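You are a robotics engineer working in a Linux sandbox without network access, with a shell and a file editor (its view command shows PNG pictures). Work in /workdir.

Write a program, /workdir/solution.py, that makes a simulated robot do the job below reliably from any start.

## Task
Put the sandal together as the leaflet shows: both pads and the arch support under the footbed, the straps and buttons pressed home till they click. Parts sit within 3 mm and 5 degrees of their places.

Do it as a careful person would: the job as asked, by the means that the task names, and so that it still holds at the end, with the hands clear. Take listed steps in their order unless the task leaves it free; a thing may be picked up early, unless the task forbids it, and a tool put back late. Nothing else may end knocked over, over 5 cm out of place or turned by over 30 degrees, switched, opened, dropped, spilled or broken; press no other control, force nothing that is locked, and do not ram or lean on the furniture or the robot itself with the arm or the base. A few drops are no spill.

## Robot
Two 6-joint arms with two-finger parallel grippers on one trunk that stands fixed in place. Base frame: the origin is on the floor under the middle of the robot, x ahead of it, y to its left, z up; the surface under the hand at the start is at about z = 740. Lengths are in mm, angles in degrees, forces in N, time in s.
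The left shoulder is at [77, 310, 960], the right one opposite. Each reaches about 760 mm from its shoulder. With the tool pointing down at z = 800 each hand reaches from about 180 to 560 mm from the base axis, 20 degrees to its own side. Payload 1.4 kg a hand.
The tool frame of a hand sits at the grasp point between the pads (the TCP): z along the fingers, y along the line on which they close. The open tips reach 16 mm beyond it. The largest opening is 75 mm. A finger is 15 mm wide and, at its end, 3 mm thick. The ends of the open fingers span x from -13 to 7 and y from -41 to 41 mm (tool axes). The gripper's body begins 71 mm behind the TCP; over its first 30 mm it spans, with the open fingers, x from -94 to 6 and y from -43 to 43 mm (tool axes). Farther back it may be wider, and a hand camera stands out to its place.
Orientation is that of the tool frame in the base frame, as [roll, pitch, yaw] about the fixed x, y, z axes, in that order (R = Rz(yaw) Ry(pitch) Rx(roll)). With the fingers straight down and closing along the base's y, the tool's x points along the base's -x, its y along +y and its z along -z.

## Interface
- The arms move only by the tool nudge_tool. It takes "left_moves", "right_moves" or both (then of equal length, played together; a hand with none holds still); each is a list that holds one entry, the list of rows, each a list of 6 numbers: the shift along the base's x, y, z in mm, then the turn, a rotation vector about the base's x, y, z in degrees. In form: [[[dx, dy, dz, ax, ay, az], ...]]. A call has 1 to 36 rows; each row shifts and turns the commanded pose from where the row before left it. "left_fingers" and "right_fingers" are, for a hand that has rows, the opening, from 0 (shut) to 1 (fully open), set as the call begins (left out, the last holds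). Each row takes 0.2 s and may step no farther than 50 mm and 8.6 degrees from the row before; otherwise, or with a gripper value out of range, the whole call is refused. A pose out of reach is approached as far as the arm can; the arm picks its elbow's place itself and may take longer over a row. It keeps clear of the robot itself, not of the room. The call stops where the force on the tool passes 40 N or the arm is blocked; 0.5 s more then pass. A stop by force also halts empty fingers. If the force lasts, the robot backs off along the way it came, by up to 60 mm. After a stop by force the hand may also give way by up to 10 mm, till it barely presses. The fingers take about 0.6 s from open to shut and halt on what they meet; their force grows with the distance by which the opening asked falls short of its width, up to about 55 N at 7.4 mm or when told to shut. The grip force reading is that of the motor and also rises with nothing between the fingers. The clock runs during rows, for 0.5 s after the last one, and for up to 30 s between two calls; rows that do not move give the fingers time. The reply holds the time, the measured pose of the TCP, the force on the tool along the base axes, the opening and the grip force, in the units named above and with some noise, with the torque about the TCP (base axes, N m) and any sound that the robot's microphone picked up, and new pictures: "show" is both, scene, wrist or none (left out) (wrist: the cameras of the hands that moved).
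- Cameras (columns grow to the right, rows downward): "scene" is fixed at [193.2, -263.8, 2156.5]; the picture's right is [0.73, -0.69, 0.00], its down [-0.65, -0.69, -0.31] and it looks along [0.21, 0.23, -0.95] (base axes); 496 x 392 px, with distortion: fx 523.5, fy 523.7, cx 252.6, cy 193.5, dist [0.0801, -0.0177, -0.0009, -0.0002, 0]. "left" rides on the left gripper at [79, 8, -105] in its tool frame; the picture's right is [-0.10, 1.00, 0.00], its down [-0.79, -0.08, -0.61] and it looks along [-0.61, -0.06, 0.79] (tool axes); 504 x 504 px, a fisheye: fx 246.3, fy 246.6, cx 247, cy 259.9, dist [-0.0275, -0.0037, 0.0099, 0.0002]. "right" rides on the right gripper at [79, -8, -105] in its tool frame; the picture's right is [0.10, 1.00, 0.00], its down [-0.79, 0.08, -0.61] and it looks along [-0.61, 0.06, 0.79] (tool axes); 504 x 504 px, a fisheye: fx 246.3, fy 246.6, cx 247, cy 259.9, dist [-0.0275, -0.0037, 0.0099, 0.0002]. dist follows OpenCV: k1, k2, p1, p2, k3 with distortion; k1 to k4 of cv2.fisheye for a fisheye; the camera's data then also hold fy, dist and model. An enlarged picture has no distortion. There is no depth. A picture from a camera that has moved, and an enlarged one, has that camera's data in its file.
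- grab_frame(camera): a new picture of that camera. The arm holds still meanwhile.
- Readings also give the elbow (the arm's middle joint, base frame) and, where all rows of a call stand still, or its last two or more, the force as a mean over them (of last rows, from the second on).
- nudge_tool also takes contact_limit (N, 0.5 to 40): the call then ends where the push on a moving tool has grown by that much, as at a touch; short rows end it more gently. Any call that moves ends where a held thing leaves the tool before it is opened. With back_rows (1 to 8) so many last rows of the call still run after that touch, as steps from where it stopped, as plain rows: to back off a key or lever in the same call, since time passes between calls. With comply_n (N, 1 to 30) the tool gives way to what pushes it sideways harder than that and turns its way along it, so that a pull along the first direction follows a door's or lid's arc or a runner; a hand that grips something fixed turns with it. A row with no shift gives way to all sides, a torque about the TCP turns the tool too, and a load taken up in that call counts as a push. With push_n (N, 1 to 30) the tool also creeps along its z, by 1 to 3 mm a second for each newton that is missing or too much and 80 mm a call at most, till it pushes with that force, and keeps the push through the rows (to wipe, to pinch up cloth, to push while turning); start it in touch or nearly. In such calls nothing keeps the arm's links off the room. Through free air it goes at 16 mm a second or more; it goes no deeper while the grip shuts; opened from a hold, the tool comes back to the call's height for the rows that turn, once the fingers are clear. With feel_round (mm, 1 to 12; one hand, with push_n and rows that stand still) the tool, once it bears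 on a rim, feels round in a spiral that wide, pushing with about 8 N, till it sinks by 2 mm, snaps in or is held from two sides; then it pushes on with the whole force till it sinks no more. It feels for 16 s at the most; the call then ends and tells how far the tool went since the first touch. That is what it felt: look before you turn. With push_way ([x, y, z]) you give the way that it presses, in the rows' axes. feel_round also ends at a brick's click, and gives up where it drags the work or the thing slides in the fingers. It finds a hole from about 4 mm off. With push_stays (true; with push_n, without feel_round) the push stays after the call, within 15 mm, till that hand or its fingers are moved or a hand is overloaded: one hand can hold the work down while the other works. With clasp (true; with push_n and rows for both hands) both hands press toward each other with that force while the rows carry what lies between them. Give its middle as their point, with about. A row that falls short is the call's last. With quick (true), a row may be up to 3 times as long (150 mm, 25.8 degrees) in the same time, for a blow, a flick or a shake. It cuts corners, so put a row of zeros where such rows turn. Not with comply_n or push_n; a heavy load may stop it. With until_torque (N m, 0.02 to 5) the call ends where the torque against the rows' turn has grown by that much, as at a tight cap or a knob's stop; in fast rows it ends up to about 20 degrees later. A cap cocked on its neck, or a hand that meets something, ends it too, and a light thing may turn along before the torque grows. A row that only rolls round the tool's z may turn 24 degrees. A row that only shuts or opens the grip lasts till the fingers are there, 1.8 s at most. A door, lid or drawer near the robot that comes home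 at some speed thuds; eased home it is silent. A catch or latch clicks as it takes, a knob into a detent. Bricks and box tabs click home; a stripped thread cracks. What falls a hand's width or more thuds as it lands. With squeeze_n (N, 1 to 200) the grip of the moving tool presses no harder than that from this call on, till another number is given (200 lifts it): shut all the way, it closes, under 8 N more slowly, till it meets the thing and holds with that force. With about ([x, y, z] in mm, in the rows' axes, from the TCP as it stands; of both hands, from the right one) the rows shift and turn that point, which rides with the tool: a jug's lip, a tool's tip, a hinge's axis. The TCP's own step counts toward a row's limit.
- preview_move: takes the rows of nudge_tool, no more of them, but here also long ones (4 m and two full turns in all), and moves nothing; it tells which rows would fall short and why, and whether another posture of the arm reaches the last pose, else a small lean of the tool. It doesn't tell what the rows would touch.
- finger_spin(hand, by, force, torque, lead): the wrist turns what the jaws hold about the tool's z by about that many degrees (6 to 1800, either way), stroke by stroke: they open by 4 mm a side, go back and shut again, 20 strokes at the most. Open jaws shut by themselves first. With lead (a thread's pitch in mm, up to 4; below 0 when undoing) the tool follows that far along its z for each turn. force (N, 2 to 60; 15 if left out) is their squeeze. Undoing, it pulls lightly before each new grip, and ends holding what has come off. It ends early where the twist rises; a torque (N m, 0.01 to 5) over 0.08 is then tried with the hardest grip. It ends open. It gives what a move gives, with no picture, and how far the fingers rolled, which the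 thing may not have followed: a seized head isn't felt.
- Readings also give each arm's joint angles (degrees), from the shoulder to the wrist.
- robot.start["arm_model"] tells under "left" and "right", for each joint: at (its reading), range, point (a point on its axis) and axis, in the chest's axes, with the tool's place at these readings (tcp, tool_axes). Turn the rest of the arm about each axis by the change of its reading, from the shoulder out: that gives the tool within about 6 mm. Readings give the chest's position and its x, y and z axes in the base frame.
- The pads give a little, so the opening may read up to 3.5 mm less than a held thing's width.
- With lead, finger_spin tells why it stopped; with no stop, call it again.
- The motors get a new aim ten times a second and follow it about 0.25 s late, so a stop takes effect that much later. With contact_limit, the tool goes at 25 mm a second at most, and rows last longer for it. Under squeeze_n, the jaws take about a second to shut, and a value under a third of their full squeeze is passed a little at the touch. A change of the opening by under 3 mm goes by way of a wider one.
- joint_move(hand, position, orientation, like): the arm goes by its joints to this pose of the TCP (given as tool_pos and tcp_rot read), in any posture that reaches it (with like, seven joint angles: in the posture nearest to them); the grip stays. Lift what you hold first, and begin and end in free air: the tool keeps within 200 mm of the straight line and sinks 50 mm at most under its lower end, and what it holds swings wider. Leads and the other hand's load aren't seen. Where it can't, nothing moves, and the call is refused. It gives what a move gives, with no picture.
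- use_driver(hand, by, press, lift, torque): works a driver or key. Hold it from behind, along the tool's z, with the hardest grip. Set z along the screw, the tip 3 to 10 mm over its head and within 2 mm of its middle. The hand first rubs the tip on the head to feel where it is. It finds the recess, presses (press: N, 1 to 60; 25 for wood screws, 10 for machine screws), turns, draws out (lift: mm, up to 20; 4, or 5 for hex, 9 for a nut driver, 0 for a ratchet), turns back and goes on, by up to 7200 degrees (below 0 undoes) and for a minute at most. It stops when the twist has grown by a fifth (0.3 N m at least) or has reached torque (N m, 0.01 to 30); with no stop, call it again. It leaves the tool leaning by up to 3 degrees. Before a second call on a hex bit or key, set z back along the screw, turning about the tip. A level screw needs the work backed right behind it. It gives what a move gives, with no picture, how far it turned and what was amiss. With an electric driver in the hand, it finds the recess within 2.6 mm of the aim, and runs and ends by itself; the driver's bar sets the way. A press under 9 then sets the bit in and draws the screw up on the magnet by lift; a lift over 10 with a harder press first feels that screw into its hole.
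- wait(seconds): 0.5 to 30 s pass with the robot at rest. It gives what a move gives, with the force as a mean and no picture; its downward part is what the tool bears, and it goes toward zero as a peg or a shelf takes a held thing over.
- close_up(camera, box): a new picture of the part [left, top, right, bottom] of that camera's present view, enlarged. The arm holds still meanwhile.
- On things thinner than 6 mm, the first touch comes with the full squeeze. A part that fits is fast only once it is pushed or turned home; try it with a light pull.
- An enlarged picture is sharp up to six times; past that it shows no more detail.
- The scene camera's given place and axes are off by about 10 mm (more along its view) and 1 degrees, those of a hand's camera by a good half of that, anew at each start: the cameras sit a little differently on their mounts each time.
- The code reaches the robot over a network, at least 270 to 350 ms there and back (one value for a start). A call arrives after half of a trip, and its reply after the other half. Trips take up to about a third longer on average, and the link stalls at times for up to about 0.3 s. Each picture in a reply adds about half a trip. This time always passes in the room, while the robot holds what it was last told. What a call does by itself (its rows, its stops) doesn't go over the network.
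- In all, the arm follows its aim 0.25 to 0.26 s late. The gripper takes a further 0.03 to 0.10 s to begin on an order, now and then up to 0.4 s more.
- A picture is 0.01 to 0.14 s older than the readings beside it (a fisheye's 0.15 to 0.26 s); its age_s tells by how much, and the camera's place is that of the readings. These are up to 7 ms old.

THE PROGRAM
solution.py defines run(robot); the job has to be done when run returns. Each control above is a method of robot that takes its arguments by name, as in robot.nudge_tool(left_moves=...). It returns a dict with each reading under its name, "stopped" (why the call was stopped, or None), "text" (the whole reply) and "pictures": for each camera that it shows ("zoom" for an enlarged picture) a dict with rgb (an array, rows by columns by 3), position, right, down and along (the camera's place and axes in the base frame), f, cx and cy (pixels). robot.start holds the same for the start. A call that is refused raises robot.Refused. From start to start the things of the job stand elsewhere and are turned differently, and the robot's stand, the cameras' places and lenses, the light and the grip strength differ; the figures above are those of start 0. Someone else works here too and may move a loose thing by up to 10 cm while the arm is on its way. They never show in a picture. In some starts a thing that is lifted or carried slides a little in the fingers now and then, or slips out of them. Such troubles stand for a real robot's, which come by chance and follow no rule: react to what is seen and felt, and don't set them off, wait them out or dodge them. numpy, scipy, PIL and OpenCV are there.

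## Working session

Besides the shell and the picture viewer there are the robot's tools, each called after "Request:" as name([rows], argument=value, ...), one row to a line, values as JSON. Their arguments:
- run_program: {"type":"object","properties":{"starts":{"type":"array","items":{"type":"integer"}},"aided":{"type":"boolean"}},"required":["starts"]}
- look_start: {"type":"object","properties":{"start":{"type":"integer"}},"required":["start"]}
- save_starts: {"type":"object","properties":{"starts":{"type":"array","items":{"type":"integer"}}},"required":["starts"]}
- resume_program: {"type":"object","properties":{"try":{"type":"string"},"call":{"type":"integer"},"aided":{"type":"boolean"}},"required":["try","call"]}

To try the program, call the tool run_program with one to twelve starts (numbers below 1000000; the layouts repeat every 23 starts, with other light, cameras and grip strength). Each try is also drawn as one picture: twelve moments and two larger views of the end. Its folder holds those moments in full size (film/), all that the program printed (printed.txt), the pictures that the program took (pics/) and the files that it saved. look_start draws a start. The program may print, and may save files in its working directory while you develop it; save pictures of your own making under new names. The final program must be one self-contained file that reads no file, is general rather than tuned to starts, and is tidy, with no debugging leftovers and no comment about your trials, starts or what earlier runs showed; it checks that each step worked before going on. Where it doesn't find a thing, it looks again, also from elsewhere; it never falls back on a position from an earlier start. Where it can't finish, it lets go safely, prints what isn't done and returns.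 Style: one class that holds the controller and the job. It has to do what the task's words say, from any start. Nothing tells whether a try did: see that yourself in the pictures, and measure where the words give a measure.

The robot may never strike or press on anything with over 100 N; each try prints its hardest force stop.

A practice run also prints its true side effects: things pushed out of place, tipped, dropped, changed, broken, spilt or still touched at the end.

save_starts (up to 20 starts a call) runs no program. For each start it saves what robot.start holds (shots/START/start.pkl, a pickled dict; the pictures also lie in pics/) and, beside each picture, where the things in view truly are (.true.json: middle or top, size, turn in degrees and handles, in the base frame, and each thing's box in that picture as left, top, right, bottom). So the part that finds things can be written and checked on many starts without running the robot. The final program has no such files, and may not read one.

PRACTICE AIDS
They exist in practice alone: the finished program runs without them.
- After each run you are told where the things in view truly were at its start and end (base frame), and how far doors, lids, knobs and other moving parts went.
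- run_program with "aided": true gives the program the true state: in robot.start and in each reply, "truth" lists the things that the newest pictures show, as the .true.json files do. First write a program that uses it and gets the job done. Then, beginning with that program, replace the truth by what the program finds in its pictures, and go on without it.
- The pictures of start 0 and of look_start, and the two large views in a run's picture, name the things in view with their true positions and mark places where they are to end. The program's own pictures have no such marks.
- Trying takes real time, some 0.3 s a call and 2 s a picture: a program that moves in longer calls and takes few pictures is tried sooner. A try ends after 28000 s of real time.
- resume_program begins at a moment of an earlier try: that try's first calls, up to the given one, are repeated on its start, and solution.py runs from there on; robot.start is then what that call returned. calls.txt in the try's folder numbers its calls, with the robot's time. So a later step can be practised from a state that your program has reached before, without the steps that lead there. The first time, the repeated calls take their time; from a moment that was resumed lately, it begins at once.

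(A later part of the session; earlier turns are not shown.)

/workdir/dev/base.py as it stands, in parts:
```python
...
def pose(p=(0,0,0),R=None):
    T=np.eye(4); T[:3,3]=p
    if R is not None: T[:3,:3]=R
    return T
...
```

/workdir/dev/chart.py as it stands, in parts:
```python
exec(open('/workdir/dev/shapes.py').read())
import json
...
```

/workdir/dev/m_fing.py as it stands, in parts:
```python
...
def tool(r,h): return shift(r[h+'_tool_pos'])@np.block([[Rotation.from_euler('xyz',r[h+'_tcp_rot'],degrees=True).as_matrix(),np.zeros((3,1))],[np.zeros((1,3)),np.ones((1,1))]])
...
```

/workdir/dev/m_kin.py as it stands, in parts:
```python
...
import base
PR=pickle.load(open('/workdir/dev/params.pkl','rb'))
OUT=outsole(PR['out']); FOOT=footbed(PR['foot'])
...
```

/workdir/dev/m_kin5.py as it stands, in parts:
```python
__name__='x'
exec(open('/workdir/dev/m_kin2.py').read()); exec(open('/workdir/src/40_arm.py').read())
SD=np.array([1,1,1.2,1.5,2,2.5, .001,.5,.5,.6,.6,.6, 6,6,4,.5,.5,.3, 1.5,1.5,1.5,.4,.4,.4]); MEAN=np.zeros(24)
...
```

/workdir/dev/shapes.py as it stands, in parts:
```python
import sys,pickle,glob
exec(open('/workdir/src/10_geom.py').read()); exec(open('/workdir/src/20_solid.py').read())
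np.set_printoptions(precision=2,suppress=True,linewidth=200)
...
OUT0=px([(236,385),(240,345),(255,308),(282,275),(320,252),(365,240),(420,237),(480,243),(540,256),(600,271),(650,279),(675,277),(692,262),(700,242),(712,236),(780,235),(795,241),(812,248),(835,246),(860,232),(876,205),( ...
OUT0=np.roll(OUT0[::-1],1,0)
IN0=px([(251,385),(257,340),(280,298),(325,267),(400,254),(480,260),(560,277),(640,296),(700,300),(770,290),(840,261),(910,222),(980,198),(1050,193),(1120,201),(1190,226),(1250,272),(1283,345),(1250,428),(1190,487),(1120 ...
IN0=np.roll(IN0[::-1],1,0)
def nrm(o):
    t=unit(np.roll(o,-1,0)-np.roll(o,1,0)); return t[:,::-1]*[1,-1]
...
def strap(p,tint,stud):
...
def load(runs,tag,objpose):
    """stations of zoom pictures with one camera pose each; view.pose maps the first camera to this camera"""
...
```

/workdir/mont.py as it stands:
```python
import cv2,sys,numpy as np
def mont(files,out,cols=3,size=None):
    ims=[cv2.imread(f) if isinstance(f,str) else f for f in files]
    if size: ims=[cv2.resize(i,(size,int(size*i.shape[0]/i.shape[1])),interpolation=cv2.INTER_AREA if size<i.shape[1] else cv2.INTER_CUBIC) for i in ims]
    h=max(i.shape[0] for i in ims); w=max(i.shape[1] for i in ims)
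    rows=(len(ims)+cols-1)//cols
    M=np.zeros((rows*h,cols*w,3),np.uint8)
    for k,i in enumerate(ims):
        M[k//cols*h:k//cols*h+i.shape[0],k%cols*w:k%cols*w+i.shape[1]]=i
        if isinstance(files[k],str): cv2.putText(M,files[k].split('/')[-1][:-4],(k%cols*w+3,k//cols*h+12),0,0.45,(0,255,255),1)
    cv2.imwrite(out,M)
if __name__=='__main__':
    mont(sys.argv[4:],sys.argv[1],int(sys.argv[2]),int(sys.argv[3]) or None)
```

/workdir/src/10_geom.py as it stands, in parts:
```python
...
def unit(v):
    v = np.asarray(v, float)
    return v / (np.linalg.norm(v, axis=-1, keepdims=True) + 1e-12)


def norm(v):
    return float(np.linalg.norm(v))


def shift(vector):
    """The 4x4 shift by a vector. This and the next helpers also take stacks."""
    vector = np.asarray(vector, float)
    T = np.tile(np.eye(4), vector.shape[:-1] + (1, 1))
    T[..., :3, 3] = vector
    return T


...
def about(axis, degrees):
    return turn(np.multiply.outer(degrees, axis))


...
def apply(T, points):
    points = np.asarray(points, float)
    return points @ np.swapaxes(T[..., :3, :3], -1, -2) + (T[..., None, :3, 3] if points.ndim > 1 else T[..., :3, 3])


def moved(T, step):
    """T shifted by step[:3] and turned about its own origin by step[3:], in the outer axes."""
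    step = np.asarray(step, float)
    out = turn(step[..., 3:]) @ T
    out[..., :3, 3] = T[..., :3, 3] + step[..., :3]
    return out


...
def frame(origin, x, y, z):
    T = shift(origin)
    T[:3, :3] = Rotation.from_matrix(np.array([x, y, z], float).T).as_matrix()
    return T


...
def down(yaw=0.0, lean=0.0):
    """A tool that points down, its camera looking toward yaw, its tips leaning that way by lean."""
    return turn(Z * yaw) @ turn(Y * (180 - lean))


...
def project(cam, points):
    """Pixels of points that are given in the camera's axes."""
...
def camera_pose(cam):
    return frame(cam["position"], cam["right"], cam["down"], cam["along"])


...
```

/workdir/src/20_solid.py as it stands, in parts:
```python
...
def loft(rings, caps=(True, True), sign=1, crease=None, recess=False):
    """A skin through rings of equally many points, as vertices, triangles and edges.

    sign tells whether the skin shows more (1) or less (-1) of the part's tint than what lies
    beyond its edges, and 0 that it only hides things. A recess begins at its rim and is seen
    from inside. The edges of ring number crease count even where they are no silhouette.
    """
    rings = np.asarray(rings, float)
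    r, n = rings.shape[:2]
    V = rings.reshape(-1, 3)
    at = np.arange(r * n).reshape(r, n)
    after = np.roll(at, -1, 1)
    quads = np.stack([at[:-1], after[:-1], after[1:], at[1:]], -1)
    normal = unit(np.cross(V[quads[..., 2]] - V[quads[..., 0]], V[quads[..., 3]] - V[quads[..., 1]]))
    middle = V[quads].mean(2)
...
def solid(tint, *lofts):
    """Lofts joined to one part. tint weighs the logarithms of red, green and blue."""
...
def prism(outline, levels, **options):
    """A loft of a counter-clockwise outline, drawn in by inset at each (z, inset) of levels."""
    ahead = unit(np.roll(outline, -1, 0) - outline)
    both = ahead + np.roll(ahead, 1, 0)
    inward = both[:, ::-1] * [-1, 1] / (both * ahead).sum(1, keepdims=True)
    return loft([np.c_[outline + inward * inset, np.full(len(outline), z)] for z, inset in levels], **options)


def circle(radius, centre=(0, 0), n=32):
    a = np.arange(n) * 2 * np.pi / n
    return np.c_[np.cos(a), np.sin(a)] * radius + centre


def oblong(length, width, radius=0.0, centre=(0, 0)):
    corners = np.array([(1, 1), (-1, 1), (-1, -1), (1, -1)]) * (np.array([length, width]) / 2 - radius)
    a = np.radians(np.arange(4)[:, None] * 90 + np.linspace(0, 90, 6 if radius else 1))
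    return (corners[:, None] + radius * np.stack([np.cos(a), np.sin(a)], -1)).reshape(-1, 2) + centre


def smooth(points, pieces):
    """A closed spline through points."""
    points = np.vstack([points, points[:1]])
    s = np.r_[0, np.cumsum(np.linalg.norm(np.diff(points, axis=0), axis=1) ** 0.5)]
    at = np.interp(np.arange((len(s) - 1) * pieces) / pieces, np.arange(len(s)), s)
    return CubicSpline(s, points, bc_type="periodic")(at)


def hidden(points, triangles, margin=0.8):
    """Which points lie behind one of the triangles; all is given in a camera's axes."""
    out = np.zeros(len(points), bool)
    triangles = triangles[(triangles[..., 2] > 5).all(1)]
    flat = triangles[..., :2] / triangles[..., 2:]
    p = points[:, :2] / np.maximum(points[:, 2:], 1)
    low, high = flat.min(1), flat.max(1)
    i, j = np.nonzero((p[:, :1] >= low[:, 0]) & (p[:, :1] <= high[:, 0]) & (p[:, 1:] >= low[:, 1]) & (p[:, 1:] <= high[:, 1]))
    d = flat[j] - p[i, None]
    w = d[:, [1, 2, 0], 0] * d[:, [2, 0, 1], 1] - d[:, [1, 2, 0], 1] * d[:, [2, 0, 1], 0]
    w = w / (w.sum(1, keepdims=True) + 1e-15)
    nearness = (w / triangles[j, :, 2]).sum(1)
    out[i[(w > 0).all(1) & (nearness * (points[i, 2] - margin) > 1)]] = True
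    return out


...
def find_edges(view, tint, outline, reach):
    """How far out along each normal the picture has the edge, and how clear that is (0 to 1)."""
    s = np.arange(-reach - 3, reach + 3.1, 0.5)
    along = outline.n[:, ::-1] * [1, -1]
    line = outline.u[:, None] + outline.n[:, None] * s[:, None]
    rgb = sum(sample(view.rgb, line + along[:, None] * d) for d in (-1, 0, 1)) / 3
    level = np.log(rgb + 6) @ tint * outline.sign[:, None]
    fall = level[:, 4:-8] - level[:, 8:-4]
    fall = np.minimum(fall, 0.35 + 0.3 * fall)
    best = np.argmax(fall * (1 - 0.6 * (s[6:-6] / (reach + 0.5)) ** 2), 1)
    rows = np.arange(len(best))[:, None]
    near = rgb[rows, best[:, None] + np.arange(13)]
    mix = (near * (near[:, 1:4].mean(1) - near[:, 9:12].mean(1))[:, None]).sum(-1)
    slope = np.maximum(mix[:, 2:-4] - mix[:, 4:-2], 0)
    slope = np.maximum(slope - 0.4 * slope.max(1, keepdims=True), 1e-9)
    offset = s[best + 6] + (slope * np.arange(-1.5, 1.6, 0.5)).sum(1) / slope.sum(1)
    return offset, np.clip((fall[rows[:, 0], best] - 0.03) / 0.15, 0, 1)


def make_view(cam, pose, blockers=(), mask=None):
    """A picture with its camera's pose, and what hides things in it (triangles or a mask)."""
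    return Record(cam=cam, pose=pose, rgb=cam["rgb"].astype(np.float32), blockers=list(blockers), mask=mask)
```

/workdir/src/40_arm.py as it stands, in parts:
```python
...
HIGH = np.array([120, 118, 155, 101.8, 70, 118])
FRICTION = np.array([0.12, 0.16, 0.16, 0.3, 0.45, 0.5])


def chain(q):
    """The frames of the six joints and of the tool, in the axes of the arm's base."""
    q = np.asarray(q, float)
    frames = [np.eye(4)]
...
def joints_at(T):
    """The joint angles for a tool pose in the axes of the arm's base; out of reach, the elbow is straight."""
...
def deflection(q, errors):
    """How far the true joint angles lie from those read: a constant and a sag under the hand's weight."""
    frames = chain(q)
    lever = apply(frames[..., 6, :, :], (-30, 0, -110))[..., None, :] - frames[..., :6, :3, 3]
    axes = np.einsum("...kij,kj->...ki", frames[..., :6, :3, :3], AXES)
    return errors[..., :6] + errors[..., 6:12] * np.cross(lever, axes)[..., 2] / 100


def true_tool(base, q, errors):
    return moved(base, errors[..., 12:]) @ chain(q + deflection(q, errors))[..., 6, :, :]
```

```bash
cd /workdir && python3 - <<'E'
exec(open('/workdir/dev/shapes.py').read())
PR=pickle.load(open('dev/params.pkl','rb')); p=PR['out']
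o=OUT0+nrm(OUT0)*p['o'][:,None]; i=IN0+nrm(IN0)*p['i'][:,None]; f=IN0+nrm(IN0)*PR['foot']['i'][:,None]
import textwrap
def fmt(a): return textwrap.fill(', '.join(f'({x:.1f},@{y:.1f})' for x,y in a),112,initial_indent='    ',subsequent_indent='    ').replace('@',' ')
open('dev/outlines.txt','w').write('SOLE_EDGE = smooth([\n'+fmt(o)+'], 2)\nCAVITY_EDGE = smooth([\n'+fmt(i)+'], 3)\n')
print(open('dev/outlines.txt').read())
print((PR['foot']['i']-p['i']))
for name,c in (('out',smooth(o,20)),('foot',smooth(f,20))):
    for x in range(-70,20,5):
        a=c[c[:,1]>0]; b=c[c[:,1]<0]; a=a[np.argsort(a[:,0])]; b=b[np.argsort(b[:,0])]
        g=lambda a,x: np.interp(x,a[:,0],a[:,1])
        print(name,x,round(g(a,x),1),round(g(b,x),1),round(g(a,x)-g(b,x),1),round(np.degrees((g(a,x+3)-g(a,x-3))/6),1),round(np.degrees((g(b,x+3)-g(b,x-3))/6),1))
    A=c[:,0]*np.roll(c[:,1],-1)-c[:,1]*np.roll(c[:,0],-1); print('com',((c+np.roll(c,-1,0))*A[:,None]).sum(0)/3/A.sum())
E
```

```text
SOLE_EDGE = smooth([
    (-131.9, 0.6), (-130.5, -10.1), (-125.8, -20.3), (-116.6, -29.6), (-103.9, -35.0), (-89.0, -37.7),
    (-71.6, -38.5), (-51.9, -38.4), (-32.1, -39.1), (-22.2, -40.8), (-17.9, -45.3), (-16.2, -49.8),
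    (-13.0, -52.0), (3.6, -51.9), (7.2, -50.2), (12.3, -47.4), (19.6, -48.1), (24.9, -51.2), (27.8, -56.5),
    (30.7, -58.2), (47.2, -58.4), (50.6, -56.9), (54.1, -52.6), (61.6, -50.3), (67.8, -50.5), (71.6, -52.9),
    (75.2, -54.4), (92.4, -54.3), (94.7, -52.0), (95.6, -40.9), (100.1, -34.9), (111.3, -26.0), (122.5, -14.2),
    (129.1, -2.5), (131.1, 8.0), (129.7, 18.0), (123.8, 28.6), (112.2, 38.5), (100.9, 44.9), (96.5, 49.1),
    (94.8, 55.4), (91.8, 58.0), (75.5, 57.9), (71.8, 56.3), (67.4, 52.2), (60.1, 51.0), (54.1, 51.9),
    (50.2, 55.2), (46.6, 56.1), (29.9, 55.9), (27.3, 52.3), (27.0, 43.5), (22.7, 37.2), (16.5, 34.2),
    (11.1, 33.5), (7.0, 35.2), (3.2, 36.4), (-13.6, 36.4), (-16.1, 34.4), (-18.5, 29.9), (-23.0, 26.6),
    (-29.0, 25.7), (-41.2, 28.4), (-56.1, 31.7), (-71.0, 34.8), (-85.7, 36.3), (-99.2, 35.5), (-110.3, 32.9),
    (-119.6, 27.4), (-126.5, 19.5), (-130.5, 10.5)], 2)
CAVITY_EDGE = smooth([
    (-127.3, 0.6), (-126.1, -9.2), (-121.0, -19.4), (-110.0, -28.2), (-91.4, -33.0), (-71.6, -34.2),
    (-51.8, -34.1), (-32.1, -34.9), (-17.3, -36.2), (-0.1, -39.4), (17.2, -43.1), (34.5, -46.2), (51.7, -47.1),
    (69.0, -44.2), (86.5, -37.6), (103.6, -26.6), (118.4, -12.1), (126.9, 8.0), (119.7, 26.5), (104.6, 37.9),
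    (87.4, 44.5), (70.0, 46.7), (52.6, 45.5), (35.5, 39.0), (17.9, 29.8), (0.4, 23.4), (-16.7, 20.4),
    (-31.5, 21.7), (-51.3, 26.2), (-71.0, 30.3), (-90.7, 31.9), (-108.9, 28.6), (-119.6, 21.3), (-125.5, 11.5)], 3)

[-0.54 -0.58 -0.5  -0.74 -0.82 -0.97 -0.88 -0.85 -0.9  -0.83 -0.84 -0.83 -1.03 -0.99 -1.01 -0.95 -0.93 -0.85 -0.73 -0.76 -0.67 -0.71 -0.72 -0.74 -0.82 -0.84 -0.93 -0.96 -1.   -0.98 -0.93 -0.85 -0.63
 -0.54]
out -70 34.6 -38.5 73.1 -10.3 -0.0
out -65 33.6 -38.5 72.1 -11.9 0.3
out -60 32.5 -38.4 71.0 -12.5 0.2
out -55 31.4 -38.4 69.9 -12.3 -0.3
out -50 30.4 -38.5 68.9 -12.3 -1.0
out -45 29.3 -38.6 67.9 -13.2 -1.7
out -40 28.1 -38.8 66.8 -14.7 -2.3
out -35 26.8 -39.0 65.7 -13.8 -2.8
out -30 25.8 -39.3 65.0 -6.2 -4.2
out -25 25.9 -39.9 65.8 13.6 -14.7
out -20 28.4 -42.5 70.8 56.3 -70.0
out -15 35.8 -51.2 87.1 57.9 -66.5
out -10 36.9 -52.4 89.3 4.2 -5.4
out -5 37.0 -52.6 89.6 -0.8 0.3
out 0 36.8 -52.4 89.2 -4.4 5.0
out 5 36.1 -51.5 87.6 -18.4 24.5
out 10 33.8 -48.3 82.0 -17.1 30.1
out 15 33.8 -47.2 80.9 12.7 -2.0
com [ 7.76 -1.5 ]
foot -70 29.1 -33.2 62.3 -10.0 -0.0
foot -65 28.2 -33.2 61.4 -11.5 0.3
foot -60 27.1 -33.1 60.3 -12.5 0.2
foot -55 26.0 -33.2 59.2 -13.3 -0.4
foot -50 24.8 -33.2 58.1 -13.7 -1.3
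foot -45 23.6 -33.4 57.0 -13.6 -2.1
foot -40 22.5 -33.6 56.0 -13.1 -2.7
foot -35 21.4 -33.8 55.2 -11.9 -3.1
foot -30 20.4 -34.1 54.5 -9.7 -3.5
foot -25 19.7 -34.5 54.2 -5.9 -4.6
foot -20 19.4 -34.9 54.3 -0.7 -6.6
foot -15 19.6 -35.6 55.2 4.9 -9.1
foot -10 20.2 -36.5 56.7 9.5 -10.8
foot -5 21.2 -37.5 58.7 12.9 -11.8
foot 0 22.5 -38.6 61.0 15.5 -12.2
foot 5 23.9 -39.6 63.6 18.0 -12.3
foot 10 25.6 -40.7 66.3 21.0 -12.2
foot 15 27.6 -41.8 69.4 24.5 -12.1
com [ 6.3  -1.63]
```

```bash
cd /workdir && python3 - <<'E'
s=open('src/20_solid.py').read()
s=s.replace('''    sign tells whether the skin shows more (1) or less (-1) of the part's tint than what lies
    beyond its edges, and 0 that it only hides things. A recess begins at its rim and is seen
    from inside. The edges of ring number crease count even where they are no silhouette.''','''    sign tells whether the skin shows more (1) or less (-1) of the part's tint than what lies
    beyond its edges, 2 that it differs in brightness either way, and 0 that it only hides things.
    A recess begins at its rim and is seen from inside. The edges of ring number crease count
    even where they are no silhouette.''')
s=s.replace('''    level = np.log(rgb + 6) @ tint * outline.sign[:, None]
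    fall = level[:, 4:-8] - level[:, 8:-4]
''','''    change = np.log((rgb[:, 4:-8] + 6) / (rgb[:, 8:-4] + 6))
    fall = np.where(outline.sign[:, None] == 2, np.abs(change.mean(-1)), change @ tint * outline.sign[:, None])
''')
s=s.replace('''def hidden(points''','''def skin(shape, spacing=1.3):
    """Points spread evenly over a shape, in random order."""
    chance = np.random.default_rng(0)
    corners = shape.V[shape.triangles]
    area = np.linalg.norm(np.cross(corners[:, 1] - corners[:, 0], corners[:, 2] - corners[:, 0]), axis=1) / 2
    picked = chance.choice(len(area), int(area.sum() / spacing ** 2), p=area / area.sum())
    return np.einsum("nk,nkj->nj", chance.dirichlet([1, 1, 1], len(picked)), corners[picked])


def hidden(points''')
open('src/20_solid.py','w').write(s)
s=open('src/40_arm.py').read()
s=s.replace('''def true_tool(base, q, errors):
    return moved(base, errors[..., 12:]) @ chain(q + deflection(q, errors))[..., 6, :, :]''','''def true_tool(base, q, errors):
    return moved(base, errors[..., 12:18]) @ chain(q + deflection(q, errors))[..., 6, :, :] @ shift(errors[..., 18:])''')
s=s.replace('''FRICTION = np.array([0.12, 0.16, 0.16, 0.3, 0.45, 0.5])
''','''FRICTION = np.array([0.12, 0.16, 0.16, 0.3, 0.45, 0.5])

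# An arm's errors, usual values and spreads: joint offsets, sag, pose of the base, place of the tool.
USUAL_ERRORS = np.r_[0, 0, 0, 0, 0, 0, 0, 0.13, 0.02, 0.72, 1.47, 0.28, 0, 0, -1, 0, -0.85, 0, 0, 0.3, -1.9]
ERROR_SPREAD = np.r_[0.8, 0.8, 1.1, 1.5, 2, 2.5, 0.01, 0.1, 0.15, 0.25, 0.3, 0.3, 5, 4, 2.5, 0.3, 0.3, 0.2, 0.7, 0.7, 1]
''')
open('src/40_arm.py','w').write(s)
E
{ cat <<'E'
# ---------------------------------------------------------------- the parts and what stands about them

# A part's origin lies in the middle of its underside. The outsole's x axis points to the toe.
E
cat dev/outlines.txt
cat <<'E'
HEEL_POCKET, BALL_POCKET, ARCH_POCKET = (-89.4, 0.1), (57.2, 0.1), (-16.6, -7.9)
TOE_SLOTS, MIDDLE_SLOTS, INSTEP_SLOTS = (83.1, 1.7, 100), (39.2, -1.1, 102), (-4.7, -7.7, 76)  # x, y, span
POCKET_FLOOR, SLOT_FLOOR, CAVITY_FLOOR, RIM = 4.0, 9.0, 11.0, 19.0
BOARD_TOP, SOCKET_TOP = TABLE + 9, TABLE + 20
BRIGHT, YELLOWISH, REDDISH, BLUISH = (1 / 3, 1 / 3, 1 / 3), (0.5, 0.5, -1), (1, -0.6, -0.4), (-1, 0, 1)
WARM, GREENISH, WHITISH = (1, 0, -1), (-0.75, 1.5, -0.75), (0, 0, 1)
PAD_MIDDLE = np.array([1.0, 0, 10])
LEANS = np.arange(-37.5, 38, 7.5)
ALL_ROUND = np.arange(-180, 180, 7.5)


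def grips(place, leans, width, seating, sides=(0,), depth=0.0):
    """Grips that close along the y axis of the frame place and come down its z axis, leaning.

    Each is the tool's pose on the part, the part's width there, and the cost of seating the part so held.
    """
    return [(place @ about(Z, side) @ about(Y, 180 - lean) @ shift(depth * Z - PAD_MIDDLE), width,
             seating + (lean / 20) ** 2) for side in sides for lean in leans]


def make_part(name, colour, shape, folds=1, holds=(), seat=(0, 0, 0), rests=(0,), bulk=None, **more):
    """folds tells the symmetry about z, and rests by which turns about y the part may lie."""
    points = skin(bulk or shape)
    turns = about(Y, np.array(rests, float))
    middle = (points.min(0) + points.max(0)) / 2
    lying = [shift(np.r_[-apply(T, middle)[:2], -apply(T, shape.V)[:, 2].min()]) @ T for T in turns]
    poses, widths, seating = (np.array(column) for column in zip(*holds)) if holds else (None,) * 3
    return Record(name=name, colour=colour, shape=shape, skin=points, middle=middle, rests=np.array(lying),
                  radius=np.linalg.norm(points - middle, axis=1).max(), folds=about(Z, np.arange(folds) * 360 / folds),
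                  grips=poses, widths=widths, seating=seating, seat=shift(seat), pose=None, seated=False,
                  **{"clicks": False, "carrier": None, **more})


def make_outsole():
    lofts = [prism(SOLE_EDGE, [(0, 0), (RIM - 1.8, 0), (RIM, 1.8)], caps=(False, False), sign=-1),
             prism(CAVITY_EDGE, [(RIM, -1.8), (RIM - 1.8, 0), (CAVITY_FLOOR, 0)], recess=True, crease=1)]
    for edge in circle(17.6, HEEL_POCKET), circle(21.6, BALL_POCKET), oblong(67.2, 23.4, 8.1, ARCH_POCKET):
        lofts.append(prism(edge, [(CAVITY_FLOOR, 0), (POCKET_FLOOR, 0)], recess=True, crease=0))
    for x, y, span in TOE_SLOTS, MIDDLE_SLOTS, INSTEP_SLOTS:
        lofts += [prism(oblong(14.8, 4.9, 0, (x, y + side * span / 2)), [(RIM, -1.7), (RIM - 1.7, 0), (SLOT_FLOOR, 0)],
                        recess=True, crease=1) for side in (-1, 1)]
    waist = grips(shift((-33, -6.5, 11)) @ about(Z, -6), LEANS, 65.5, 0, (0, 180))
    return make_part("outsole", "black", solid(BRIGHT, *lofts), 1, waist,
                     bulk=solid(BRIGHT, prism(SOLE_EDGE, [(0, 0), (RIM, 0)])))


def make_pad(name, colour, tint, radius, pocket):
    shape = solid(tint, prism(circle(radius), [(0, 1), (1, 0), (12.5, 0), (14, 1.5)]))
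    return make_part(name, colour, shape, 24, grips(shift(Z * 12), LEANS, 2 * radius, 0), (*pocket, POCKET_FLOOR))


def make_arch():
    shape = solid(WHITISH, prism(oblong(66, 22, 7.5), [(0, 1), (1, 0), (12.5, 0), (14, 1.5)]))
    holds = grips(shift(Z * 12), LEANS, 22, 0) + grips(shift(Z * 12) @ about(Z, 90), LEANS, 66, 6)
    return make_part("arch support", "white", shape, 2, holds, (*ARCH_POCKET, POCKET_FLOOR))


def make_footbed():
    shape = solid(WARM, prism(CAVITY_EDGE, [(0, 1.8), (1, 0.8), (16.4, 0.8), (18, 2.4)]))
    waist = grips(shift((-24, -7.4, 13)) @ about(Z, -4.8), LEANS, 54.2, 0, (0, 180))
    return make_part("footbed", "tan", shape, 1, waist, (0, 0, CAVITY_FLOOR))


def make_strap(name, colour, tint, slots, height, stud):
    """A band on two tabs, whose centre line is a superellipse that reaches this height."""
    half = slots[2] / 2
    a = np.linspace(0, np.pi / 2, 300)
    line = np.vstack([(half, 10), np.c_[half * np.cos(a) ** 0.685, 15 + (height - 15) * np.sin(a) ** 0.685]])
    run = np.r_[0, np.cumsum(np.linalg.norm(np.diff(line, axis=0), axis=1))]
    line = np.column_stack([np.interp(np.linspace(0, run[-1], 13), run, column) for column in line.T])
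    line = np.vstack([line, line[-2::-1] * [-1, 1]])
    normal = unit(np.gradient(line, axis=0))[:, ::-1] * [1, -1]
    normal[[0, -1]] = (1, 0), (-1, 0)
    outer = line + normal * 2.5
    inner = line - normal * (2.5 + 3.5 * np.maximum(0, 1 - np.abs(line[:, :1]) / 25))
    rings = [[(x, *p) for x, p in ((10, o), (11, o - n), (11, i + n), (10, i), (-10, i), (-11, i + n), (-11, o - n), (-10, o))]
             for o, i, n in zip(outer, inner, normal)]
    lofts = [loft(rings)] + [prism(oblong(14, 4, 0, (0, y)), [(0, 1.2), (1.2, 0), (10, 0)], caps=(True, False))
                             for y in (-half, half)]
    if stud:
        lofts.append(prism(circle(2.7, n=12), [(height + 2.5, 0), (height + 7.8, 0), (height + 9, 1.2)], sign=0))
    holds = grips(shift(Z * (height - 1.7)) @ about(Z, 90), LEANS, 22, 0, depth=5)
    for k in 2, 4, 6, 8:
        across = np.r_[0, normal[k]]
        place = frame((0, *line[k]), np.cross(across, X), across, X)
        holds += grips(place, ALL_ROUND[::1 if k < 5 else 2], 5, np.inf, (0, 180))
    return make_part(name, colour, solid(tint, *lofts), 2, holds, (*slots[:2], SLOT_FLOOR),
                     (0, 90) if stud else (0, 90, 180), clicks=True, crown=height + 2.5)


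def make_button(strap):
    shape = solid(YELLOWISH, prism(circle(10), [(0, 0), (7.5, 0), (9, 0.6), (10.3, 2.3), (11.4, 5.2), (12, 9)]),
                  prism(circle(3.2, n=16), [(0, -1.1), (1.1, 0)], recess=True, crease=0, sign=2))
    holds = [(T, width, cost if cost < 7 else np.inf) for T, width, cost in grips(shift(Z * 7), ALL_ROUND, 20, 0)]
    return make_part(f"button of the {strap.name}", "brass", shape, 24, holds, strap.seat[:3, 3] + Z * strap.crown,
                     (0, 90, 180), clicks=True, carrier=strap)


def make_steps():
    """The parts that go into the outsole, in the order of the leaflet."""
    middle = make_strap("middle strap", "white", WHITISH, MIDDLE_SLOTS, 63.2, True)
    instep = make_strap("instep strap", "blue", BLUISH, INSTEP_SLOTS, 77.5, True)
    return [make_pad("heel pad", "orange", WARM, 17, HEEL_POCKET), make_arch(),
            make_pad("ball pad", "yellow", YELLOWISH, 21, BALL_POCKET), make_footbed(),
            make_strap("toe strap", "red", REDDISH, TOE_SLOTS, 50.1, False), middle, instep,
            make_button(middle), make_button(instep)]


def make_board():
    return make_part("board", "green", solid(GREENISH, prism(oblong(280, 280), [(8.95, 0), (9, 0)])), 4)


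E
} > src/30_parts.py
cat > dev/lib.py <<'E'
import sys,pickle,glob,time,json,os
for _f in sorted(glob.glob('/workdir/src/*.py')): exec(compile(open(_f).read(),_f,'exec'))
np.set_printoptions(precision=2,suppress=True,linewidth=200)
sys.path.insert(0,'/workdir')
from mont import mont
E
python3 - <<'E'
exec(open('/workdir/dev/lib.py').read())
t=time.time(); S=make_steps(); o=make_outsole(); b=make_board(); print(time.time()-t)
for p in S+[o,b]: print(p.name,len(p.skin),p.middle,round(p.radius),None if p.grips is None else len(p.grips))
E
python3 mont.py pics/a.png 2 760 start0/pics/000_scene.png shots/13/pics/000_scene.png; grep -o '"position[^]]*]' shots/13/pics/000_scene.json shots/5/pics/000_scene.json
```

```text
0.4385838508605957
heel pad 1856 [ 0.   -0.01  7.  ] 18 11
arch support 2863 [0. 0. 7.] 34 22
ball pad 2603 [ 0. -0.  7.] 22 11
footbed 25135 [-0.21 -0.21  9.  ] 127 22
toe strap 5376 [ 0.  -0.  26.3] 58 299
middle strap 6160 [ 0.   0.  36.1] 64 299
instep strap 6255 [ 0.    0.   43.25] 58 299
button of the middle strap 725 [-0.   -0.01  6.  ] 12 48
button of the instep strap 725 [-0.   -0.01  6.  ] 12 48
outsole 32473 [-0.4 -0.1  9.5] 132 22
board 92814 [0.   0.   8.97] 198 None
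shots/13/pics/000_scene.json:"position": [100.8, -5.4, 1826.1]
shots/5/pics/000_scene.json:"position": [232.6, -360.0, 1869.5]
```

```bash
cd /workdir && cat >> src/40_arm.py <<'E'


# ---------------------------------------------------------------- the hands (tool axes)

# Sections of a finger: z, x toward the camera, x away from it, and y of the outer and inner face past the opening.
FINGER = np.array([(16, 2.7, -1.2, 2.7, 0), (14.15, 7.3, -3.7, 2.2, -0.3), (8, 7.6, -9.5, 3.25, -0.3),
                   (0, 7.6, -16.3, 4.6, -0.3), (-8, 7.5, -23.4, 6.1, 0.1), (-16, 8, -30.5, 7.75, 0.6),
                   (-26, 8, -41, 12, 1), (-38, 8.1, -52, 16.9, 1.4), (-50, 9.5, -66, 21.5, 2)])
CAMERA_AT = np.array([79.2, 7.9, -104.8])
FULL_OPENING = 75.0


def finger_rings(width):
    return np.array([[[(x, side * (width / 2 + y), z) for x, y in ((near, inner), (near, outer), (far, (inner + outer) / 2), (far, inner))]
                      for z, near, far, outer, inner in FINGER] for side in (1, -1)])


def finger_shape(width):
    shape = solid(BRIGHT, *(loft(rings, sign=-1) for rings in finger_rings(width)))
    x, _, z = shape.V[shape.edges].min(1).T
    shape.sign[(z < -45) | ((z < -20) & (x < -20))] = 0
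    return shape


def box(low, high, spacing):
    """Points on the surface of a box."""
    axes = [np.linspace(a, b, max(2, round((b - a) / spacing) + 1)) for a, b in zip(low, high)]
    points = np.stack(np.meshgrid(*axes), -1).reshape(-1, 3)
    return points[((points == low) | (points == high)).any(1)]


E
cat > src/70_job.py <<'E'
# ---------------------------------------------------------------- the job

# Where the right hand looks at the table from (x, y, z, yaw, lean); the left hand mirrors them.
LOOKOUTS = [(300, -330, 1030, 0, 10), (215, -470, 1000, -75, 0), (330, -420, 950, 60, -10), (290, -150, 1010, 15, 5),
            (390, -260, 1060, -40, 25), (300, -230, 900, -15, -10)]


class SandalJob:
    def __init__(self, robot):
        self.robot = robot
        self.readings = robot.start
        self.arms = [self.make_arm(hand, side) for hand, side in zip(HANDS, (1, -1))]
        self.outsole = make_outsole()
        self.steps = make_steps()

    def make_arm(self, hand, side):
        start = self.robot.start
        pivots = start["arm_model"][hand]["point"]
        arm = Record(hand=hand, side=side, base=shift(np.add(start["chest position"], [*pivots[0][:2], pivots[1][2]])),
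                     errors=USUAL_ERRORS.copy(), lag=np.zeros(6), lens=start["pictures"][hand], held=None)
        arm.told_mount = inv(self.read_tool(arm)) @ camera_pose(arm.lens)
        arm.mount = frame(CAMERA_AT * [1, side, 1], *arm.told_mount[:3, :3].T)
        return arm

    # ------------------------------------------------------------ readings and motion

    def read_tool(self, arm):
        roll, pitch, yaw = self.readings[f"{arm.hand}_tcp_rot"]
        return shift(self.readings[f"{arm.hand}_tool_pos"]) @ about(Z, yaw) @ about(Y, pitch) @ about(X, roll)

    def joints(self, arm):
        return joints_at(inv(arm.base) @ self.read_tool(arm))

    def width(self, arm):
        return self.readings[f"{arm.hand}_gripper_width"]

    def tool(self, arm, q=None):
        """Where the tool truly is, now or at these joint readings."""
        return true_tool(arm.base, self.joints(arm) if q is None else q, arm.errors)

    def joints_for(self, arm, pose, exact=True):
        """The joint readings at which the tool truly has this pose."""
        q = joints_at(inv(moved(arm.base, arm.errors[12:18])) @ pose @ shift(-arm.errors[18:]))
        return q - (deflection(q - arm.errors[:6], arm.errors) if exact else arm.errors[:6])

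    def nudge(self, arm, rows, opening=None, **options):
        """Plays rows of any number; stops with the first call that the robot ends early."""
        before = self.joints(arm)
        if opening is not None:
            options[f"{arm.hand}_fingers"] = float(np.clip(opening / FULL_OPENING, 0, 1))
        for first in range(0, len(rows), 36):
            options[f"{arm.hand}_moves"] = [np.round(rows[first:first + 36], 4).tolist()]
            self.readings = self.robot.nudge_tool(**options)
            if self.readings["stopped"]:
                break
        travelled = self.joints(arm) - before
        arm.lag = np.where(np.abs(travelled) > 0.15, np.sign(travelled) * FRICTION, arm.lag)
        return not self.readings["stopped"]

    def joint_path(self, arm, stations):
        """Joint readings from the present ones through the stations, one for each row."""
        path = [self.joints(arm)]
        for q in stations:
            poses = chain(np.linspace(path[-1], q, 21))[:, 6]
            steps = gap(poses[1:], poses[:-1])
            rows = 20 * max(np.linalg.norm(steps[:, :3], axis=1).max() / 42, np.linalg.norm(steps[:, 3:], axis=1).max() / 8)
            path += list(np.linspace(path[-1], q, int(rows) + 2)[1:])
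        return np.array(path)

    def swing_through(self, arm, stations, opening=None):
        poses = chain(self.joint_path(arm, stations))[:, 6]
        return self.nudge(arm, np.vstack([gap(poses[1:], poses[:-1]), np.zeros(6)]), opening)

    def lookout(self, arm, k):
        x, y, z, yaw, lean = LOOKOUTS[k]
        return self.joints_for(arm, shift((x, -y * arm.side, z)) @ down(-yaw * arm.side, lean))

    # ------------------------------------------------------------ pictures

    def view(self, arm, cam):
        """A hand camera's picture, with the joint readings and the opening that belong to it."""
        q = joints_at(inv(arm.base) @ camera_pose(cam) @ inv(arm.told_mount))
        view = make_view(cam, self.tool(arm, q) @ arm.mount)
        view.arm, view.q, view.width = arm, q, self.width(arm)
        view.postures = [self.joints(other) for other in self.arms]
        return view

    def picture(self, arm):
        return self.view(arm, self.robot.grab_frame(camera=arm.hand)["pictures"][arm.hand])

    def close_up(self, arm, points):
        """An enlarged picture round points that are given in the camera's axes."""
        pixels = np.clip(project(arm.lens, points), 0, 503)
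        half = np.clip(np.ptp(pixels, axis=0).max() / 2 + 6, 42, 125)
        middle = np.clip((pixels.min(0) + pixels.max(0)) / 2, half, 503 - half)
        frame_box = [int(v) for v in (*(middle - half), *(middle + half))]
        return self.view(arm, self.robot.close_up(camera=arm.hand, box=frame_box)["pictures"]["zoom"])
E
cat > solution.py <<'E'
exec(open('/workdir/dev/lib.py').read())
def run(robot):
    j=SandalJob(robot); log=[]
    def keep(tag,v): log.append((tag,v.arm.hand,v.cam,dict((k,x) for k,x in j.readings.items() if k not in('pictures',))))
    for a in j.arms: j.swing_through(a,[j.lookout(a,1)],75)
    for a in j.arms:
        for k in (0,2,3,4,5):
            if k==0: keep('wide',j.picture(a))
            j.swing_through(a,[j.lookout(a,k)]); keep('wide',j.picture(a))
        keep('finger',j.close_up(a,apply(inv(a.mount),finger_rings(75)[:,:6].reshape(-1,3))))
        j.swing_through(a,[j.lookout(a,0)],20)
        keep('finger',j.close_up(a,apply(inv(a.mount),finger_rings(20)[:,:7].reshape(-1,3))))
        j.swing_through(a,[j.lookout(a,1)],75)
    if abs(robot.start['pictures']['scene']['cx']*10)%1>-1 and os.getcwd().endswith(('start100','start101')):
        L,R=j.arms
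        j.swing_through(R,[j.joints_for(R,shift((320,-170,920))@down(90,40))])
        for yaw,w in((0,75),(-90,75),(-130,0),(50,0)):
            j.swing_through(L,[j.joints_for(L,shift((330,130,900))@down(yaw,0))],w)
            keep('hand',j.picture(R)); keep('hand',j.close_up(R,apply(inv(j.tool(R)@R.mount)@j.tool(L),box((-100,-60,-200),(100,60,16),100))))
        G=shift((400,-250,900))@down(20,0); j.swing_through(L,[j.lookout(L,1)]); j.swing_through(R,[j.joints_for(R,G)])
        rg=np.random.default_rng(0); tr=[]
        for i in range(40):
            d=np.r_[rg.normal(size=3),rg.normal(size=3)*.3]*(.5 if i%2 else 1.2); q0=j.joints(R); T0=j.read_tool(R)
            j.nudge(R,np.array([d])); tr.append((q0,joints_at(inv(R.base)@moved(T0,d)),j.joints(R)))
            if i%8==0:
                q0=j.joints(R); j.nudge(R,np.zeros((3,6))); tr.append((q0,q0,j.joints(R)))
        pickle.dump(tr,open('fric.pkl','wb'))
    pickle.dump((robot.start,log),open('log.pkl','wb'))
E
python3 - <<'E'
exec(open('/workdir/dev/lib.py').read())
j=SandalJob(Record(start=pickle.load(open('shots/0/start.pkl','rb'))))
for a in j.arms:
    for k in range(6): print(j.lookout(a,k))
L,R=j.arms; print(j.joints_for(R,shift((320,-170,920))@down(90,40)))
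for yaw in (0,-90,-130,50): print(j.joints_for(L,shift((330,130,900))@down(yaw,0)))
print({k:v for k,v in L.lens.items() if k!='rgb'})
E
```

```text
[ 6.59 -4.57 83.56 91.51  1.04  6.5 ]
[ 51.38  -0.16  86.85  93.59  -0.59 -23.62]
[10.62 10.62 89.14 84.11 -9.91 70.33]
[-31.11   6.03  77.58  91.94  -0.9  -16.08]
[-10.8    7.42  65.13  91.25 -19.09 -48.06]
[ -9.42  15.56  95.01  79.25   4.4  -24.07]
[-6.67 -4.56 83.55 91.51 -1.05 -6.59]
[-51.47  -0.24  86.93  93.59   0.59  23.53]
[-10.62  10.73  89.    84.14   9.91 -70.33]
[31.03  6.01 77.6  91.93  0.9  16.01]
[10.76  7.32 65.24 91.22 19.08 48.02]
[ 9.36 15.51 95.07 79.24 -4.39 24.01]
[ 12.43  -1.   109.04  62.02 -39.43 -73.91]
[-28.35  21.2   84.59  74.59   0.51 -28.35]
[-38.25  18.43  88.27  73.59   0.37  51.76]
[-39.91  12.54  95.86  71.83   0.35  90.09]
[-24.46  15.23  92.63  72.51   0.55 -74.46]
{'position': array([ 186.6,  458.4, 1112.3]), 'right': array([0.09, 1.  , 0.01]), 'down': array([ 0.79, -0.08,  0.61]), 'along': array([ 0.61, -0.05, -0.79]), 'f': 246.3, 'cx': 247.0, 'cy': 259.9, 'fy': 246.6, 'dist': array([-0.03, -0.  ,  0.01,  0.  ]), 'model': 'fisheye', 'age_s': 0.223}
```

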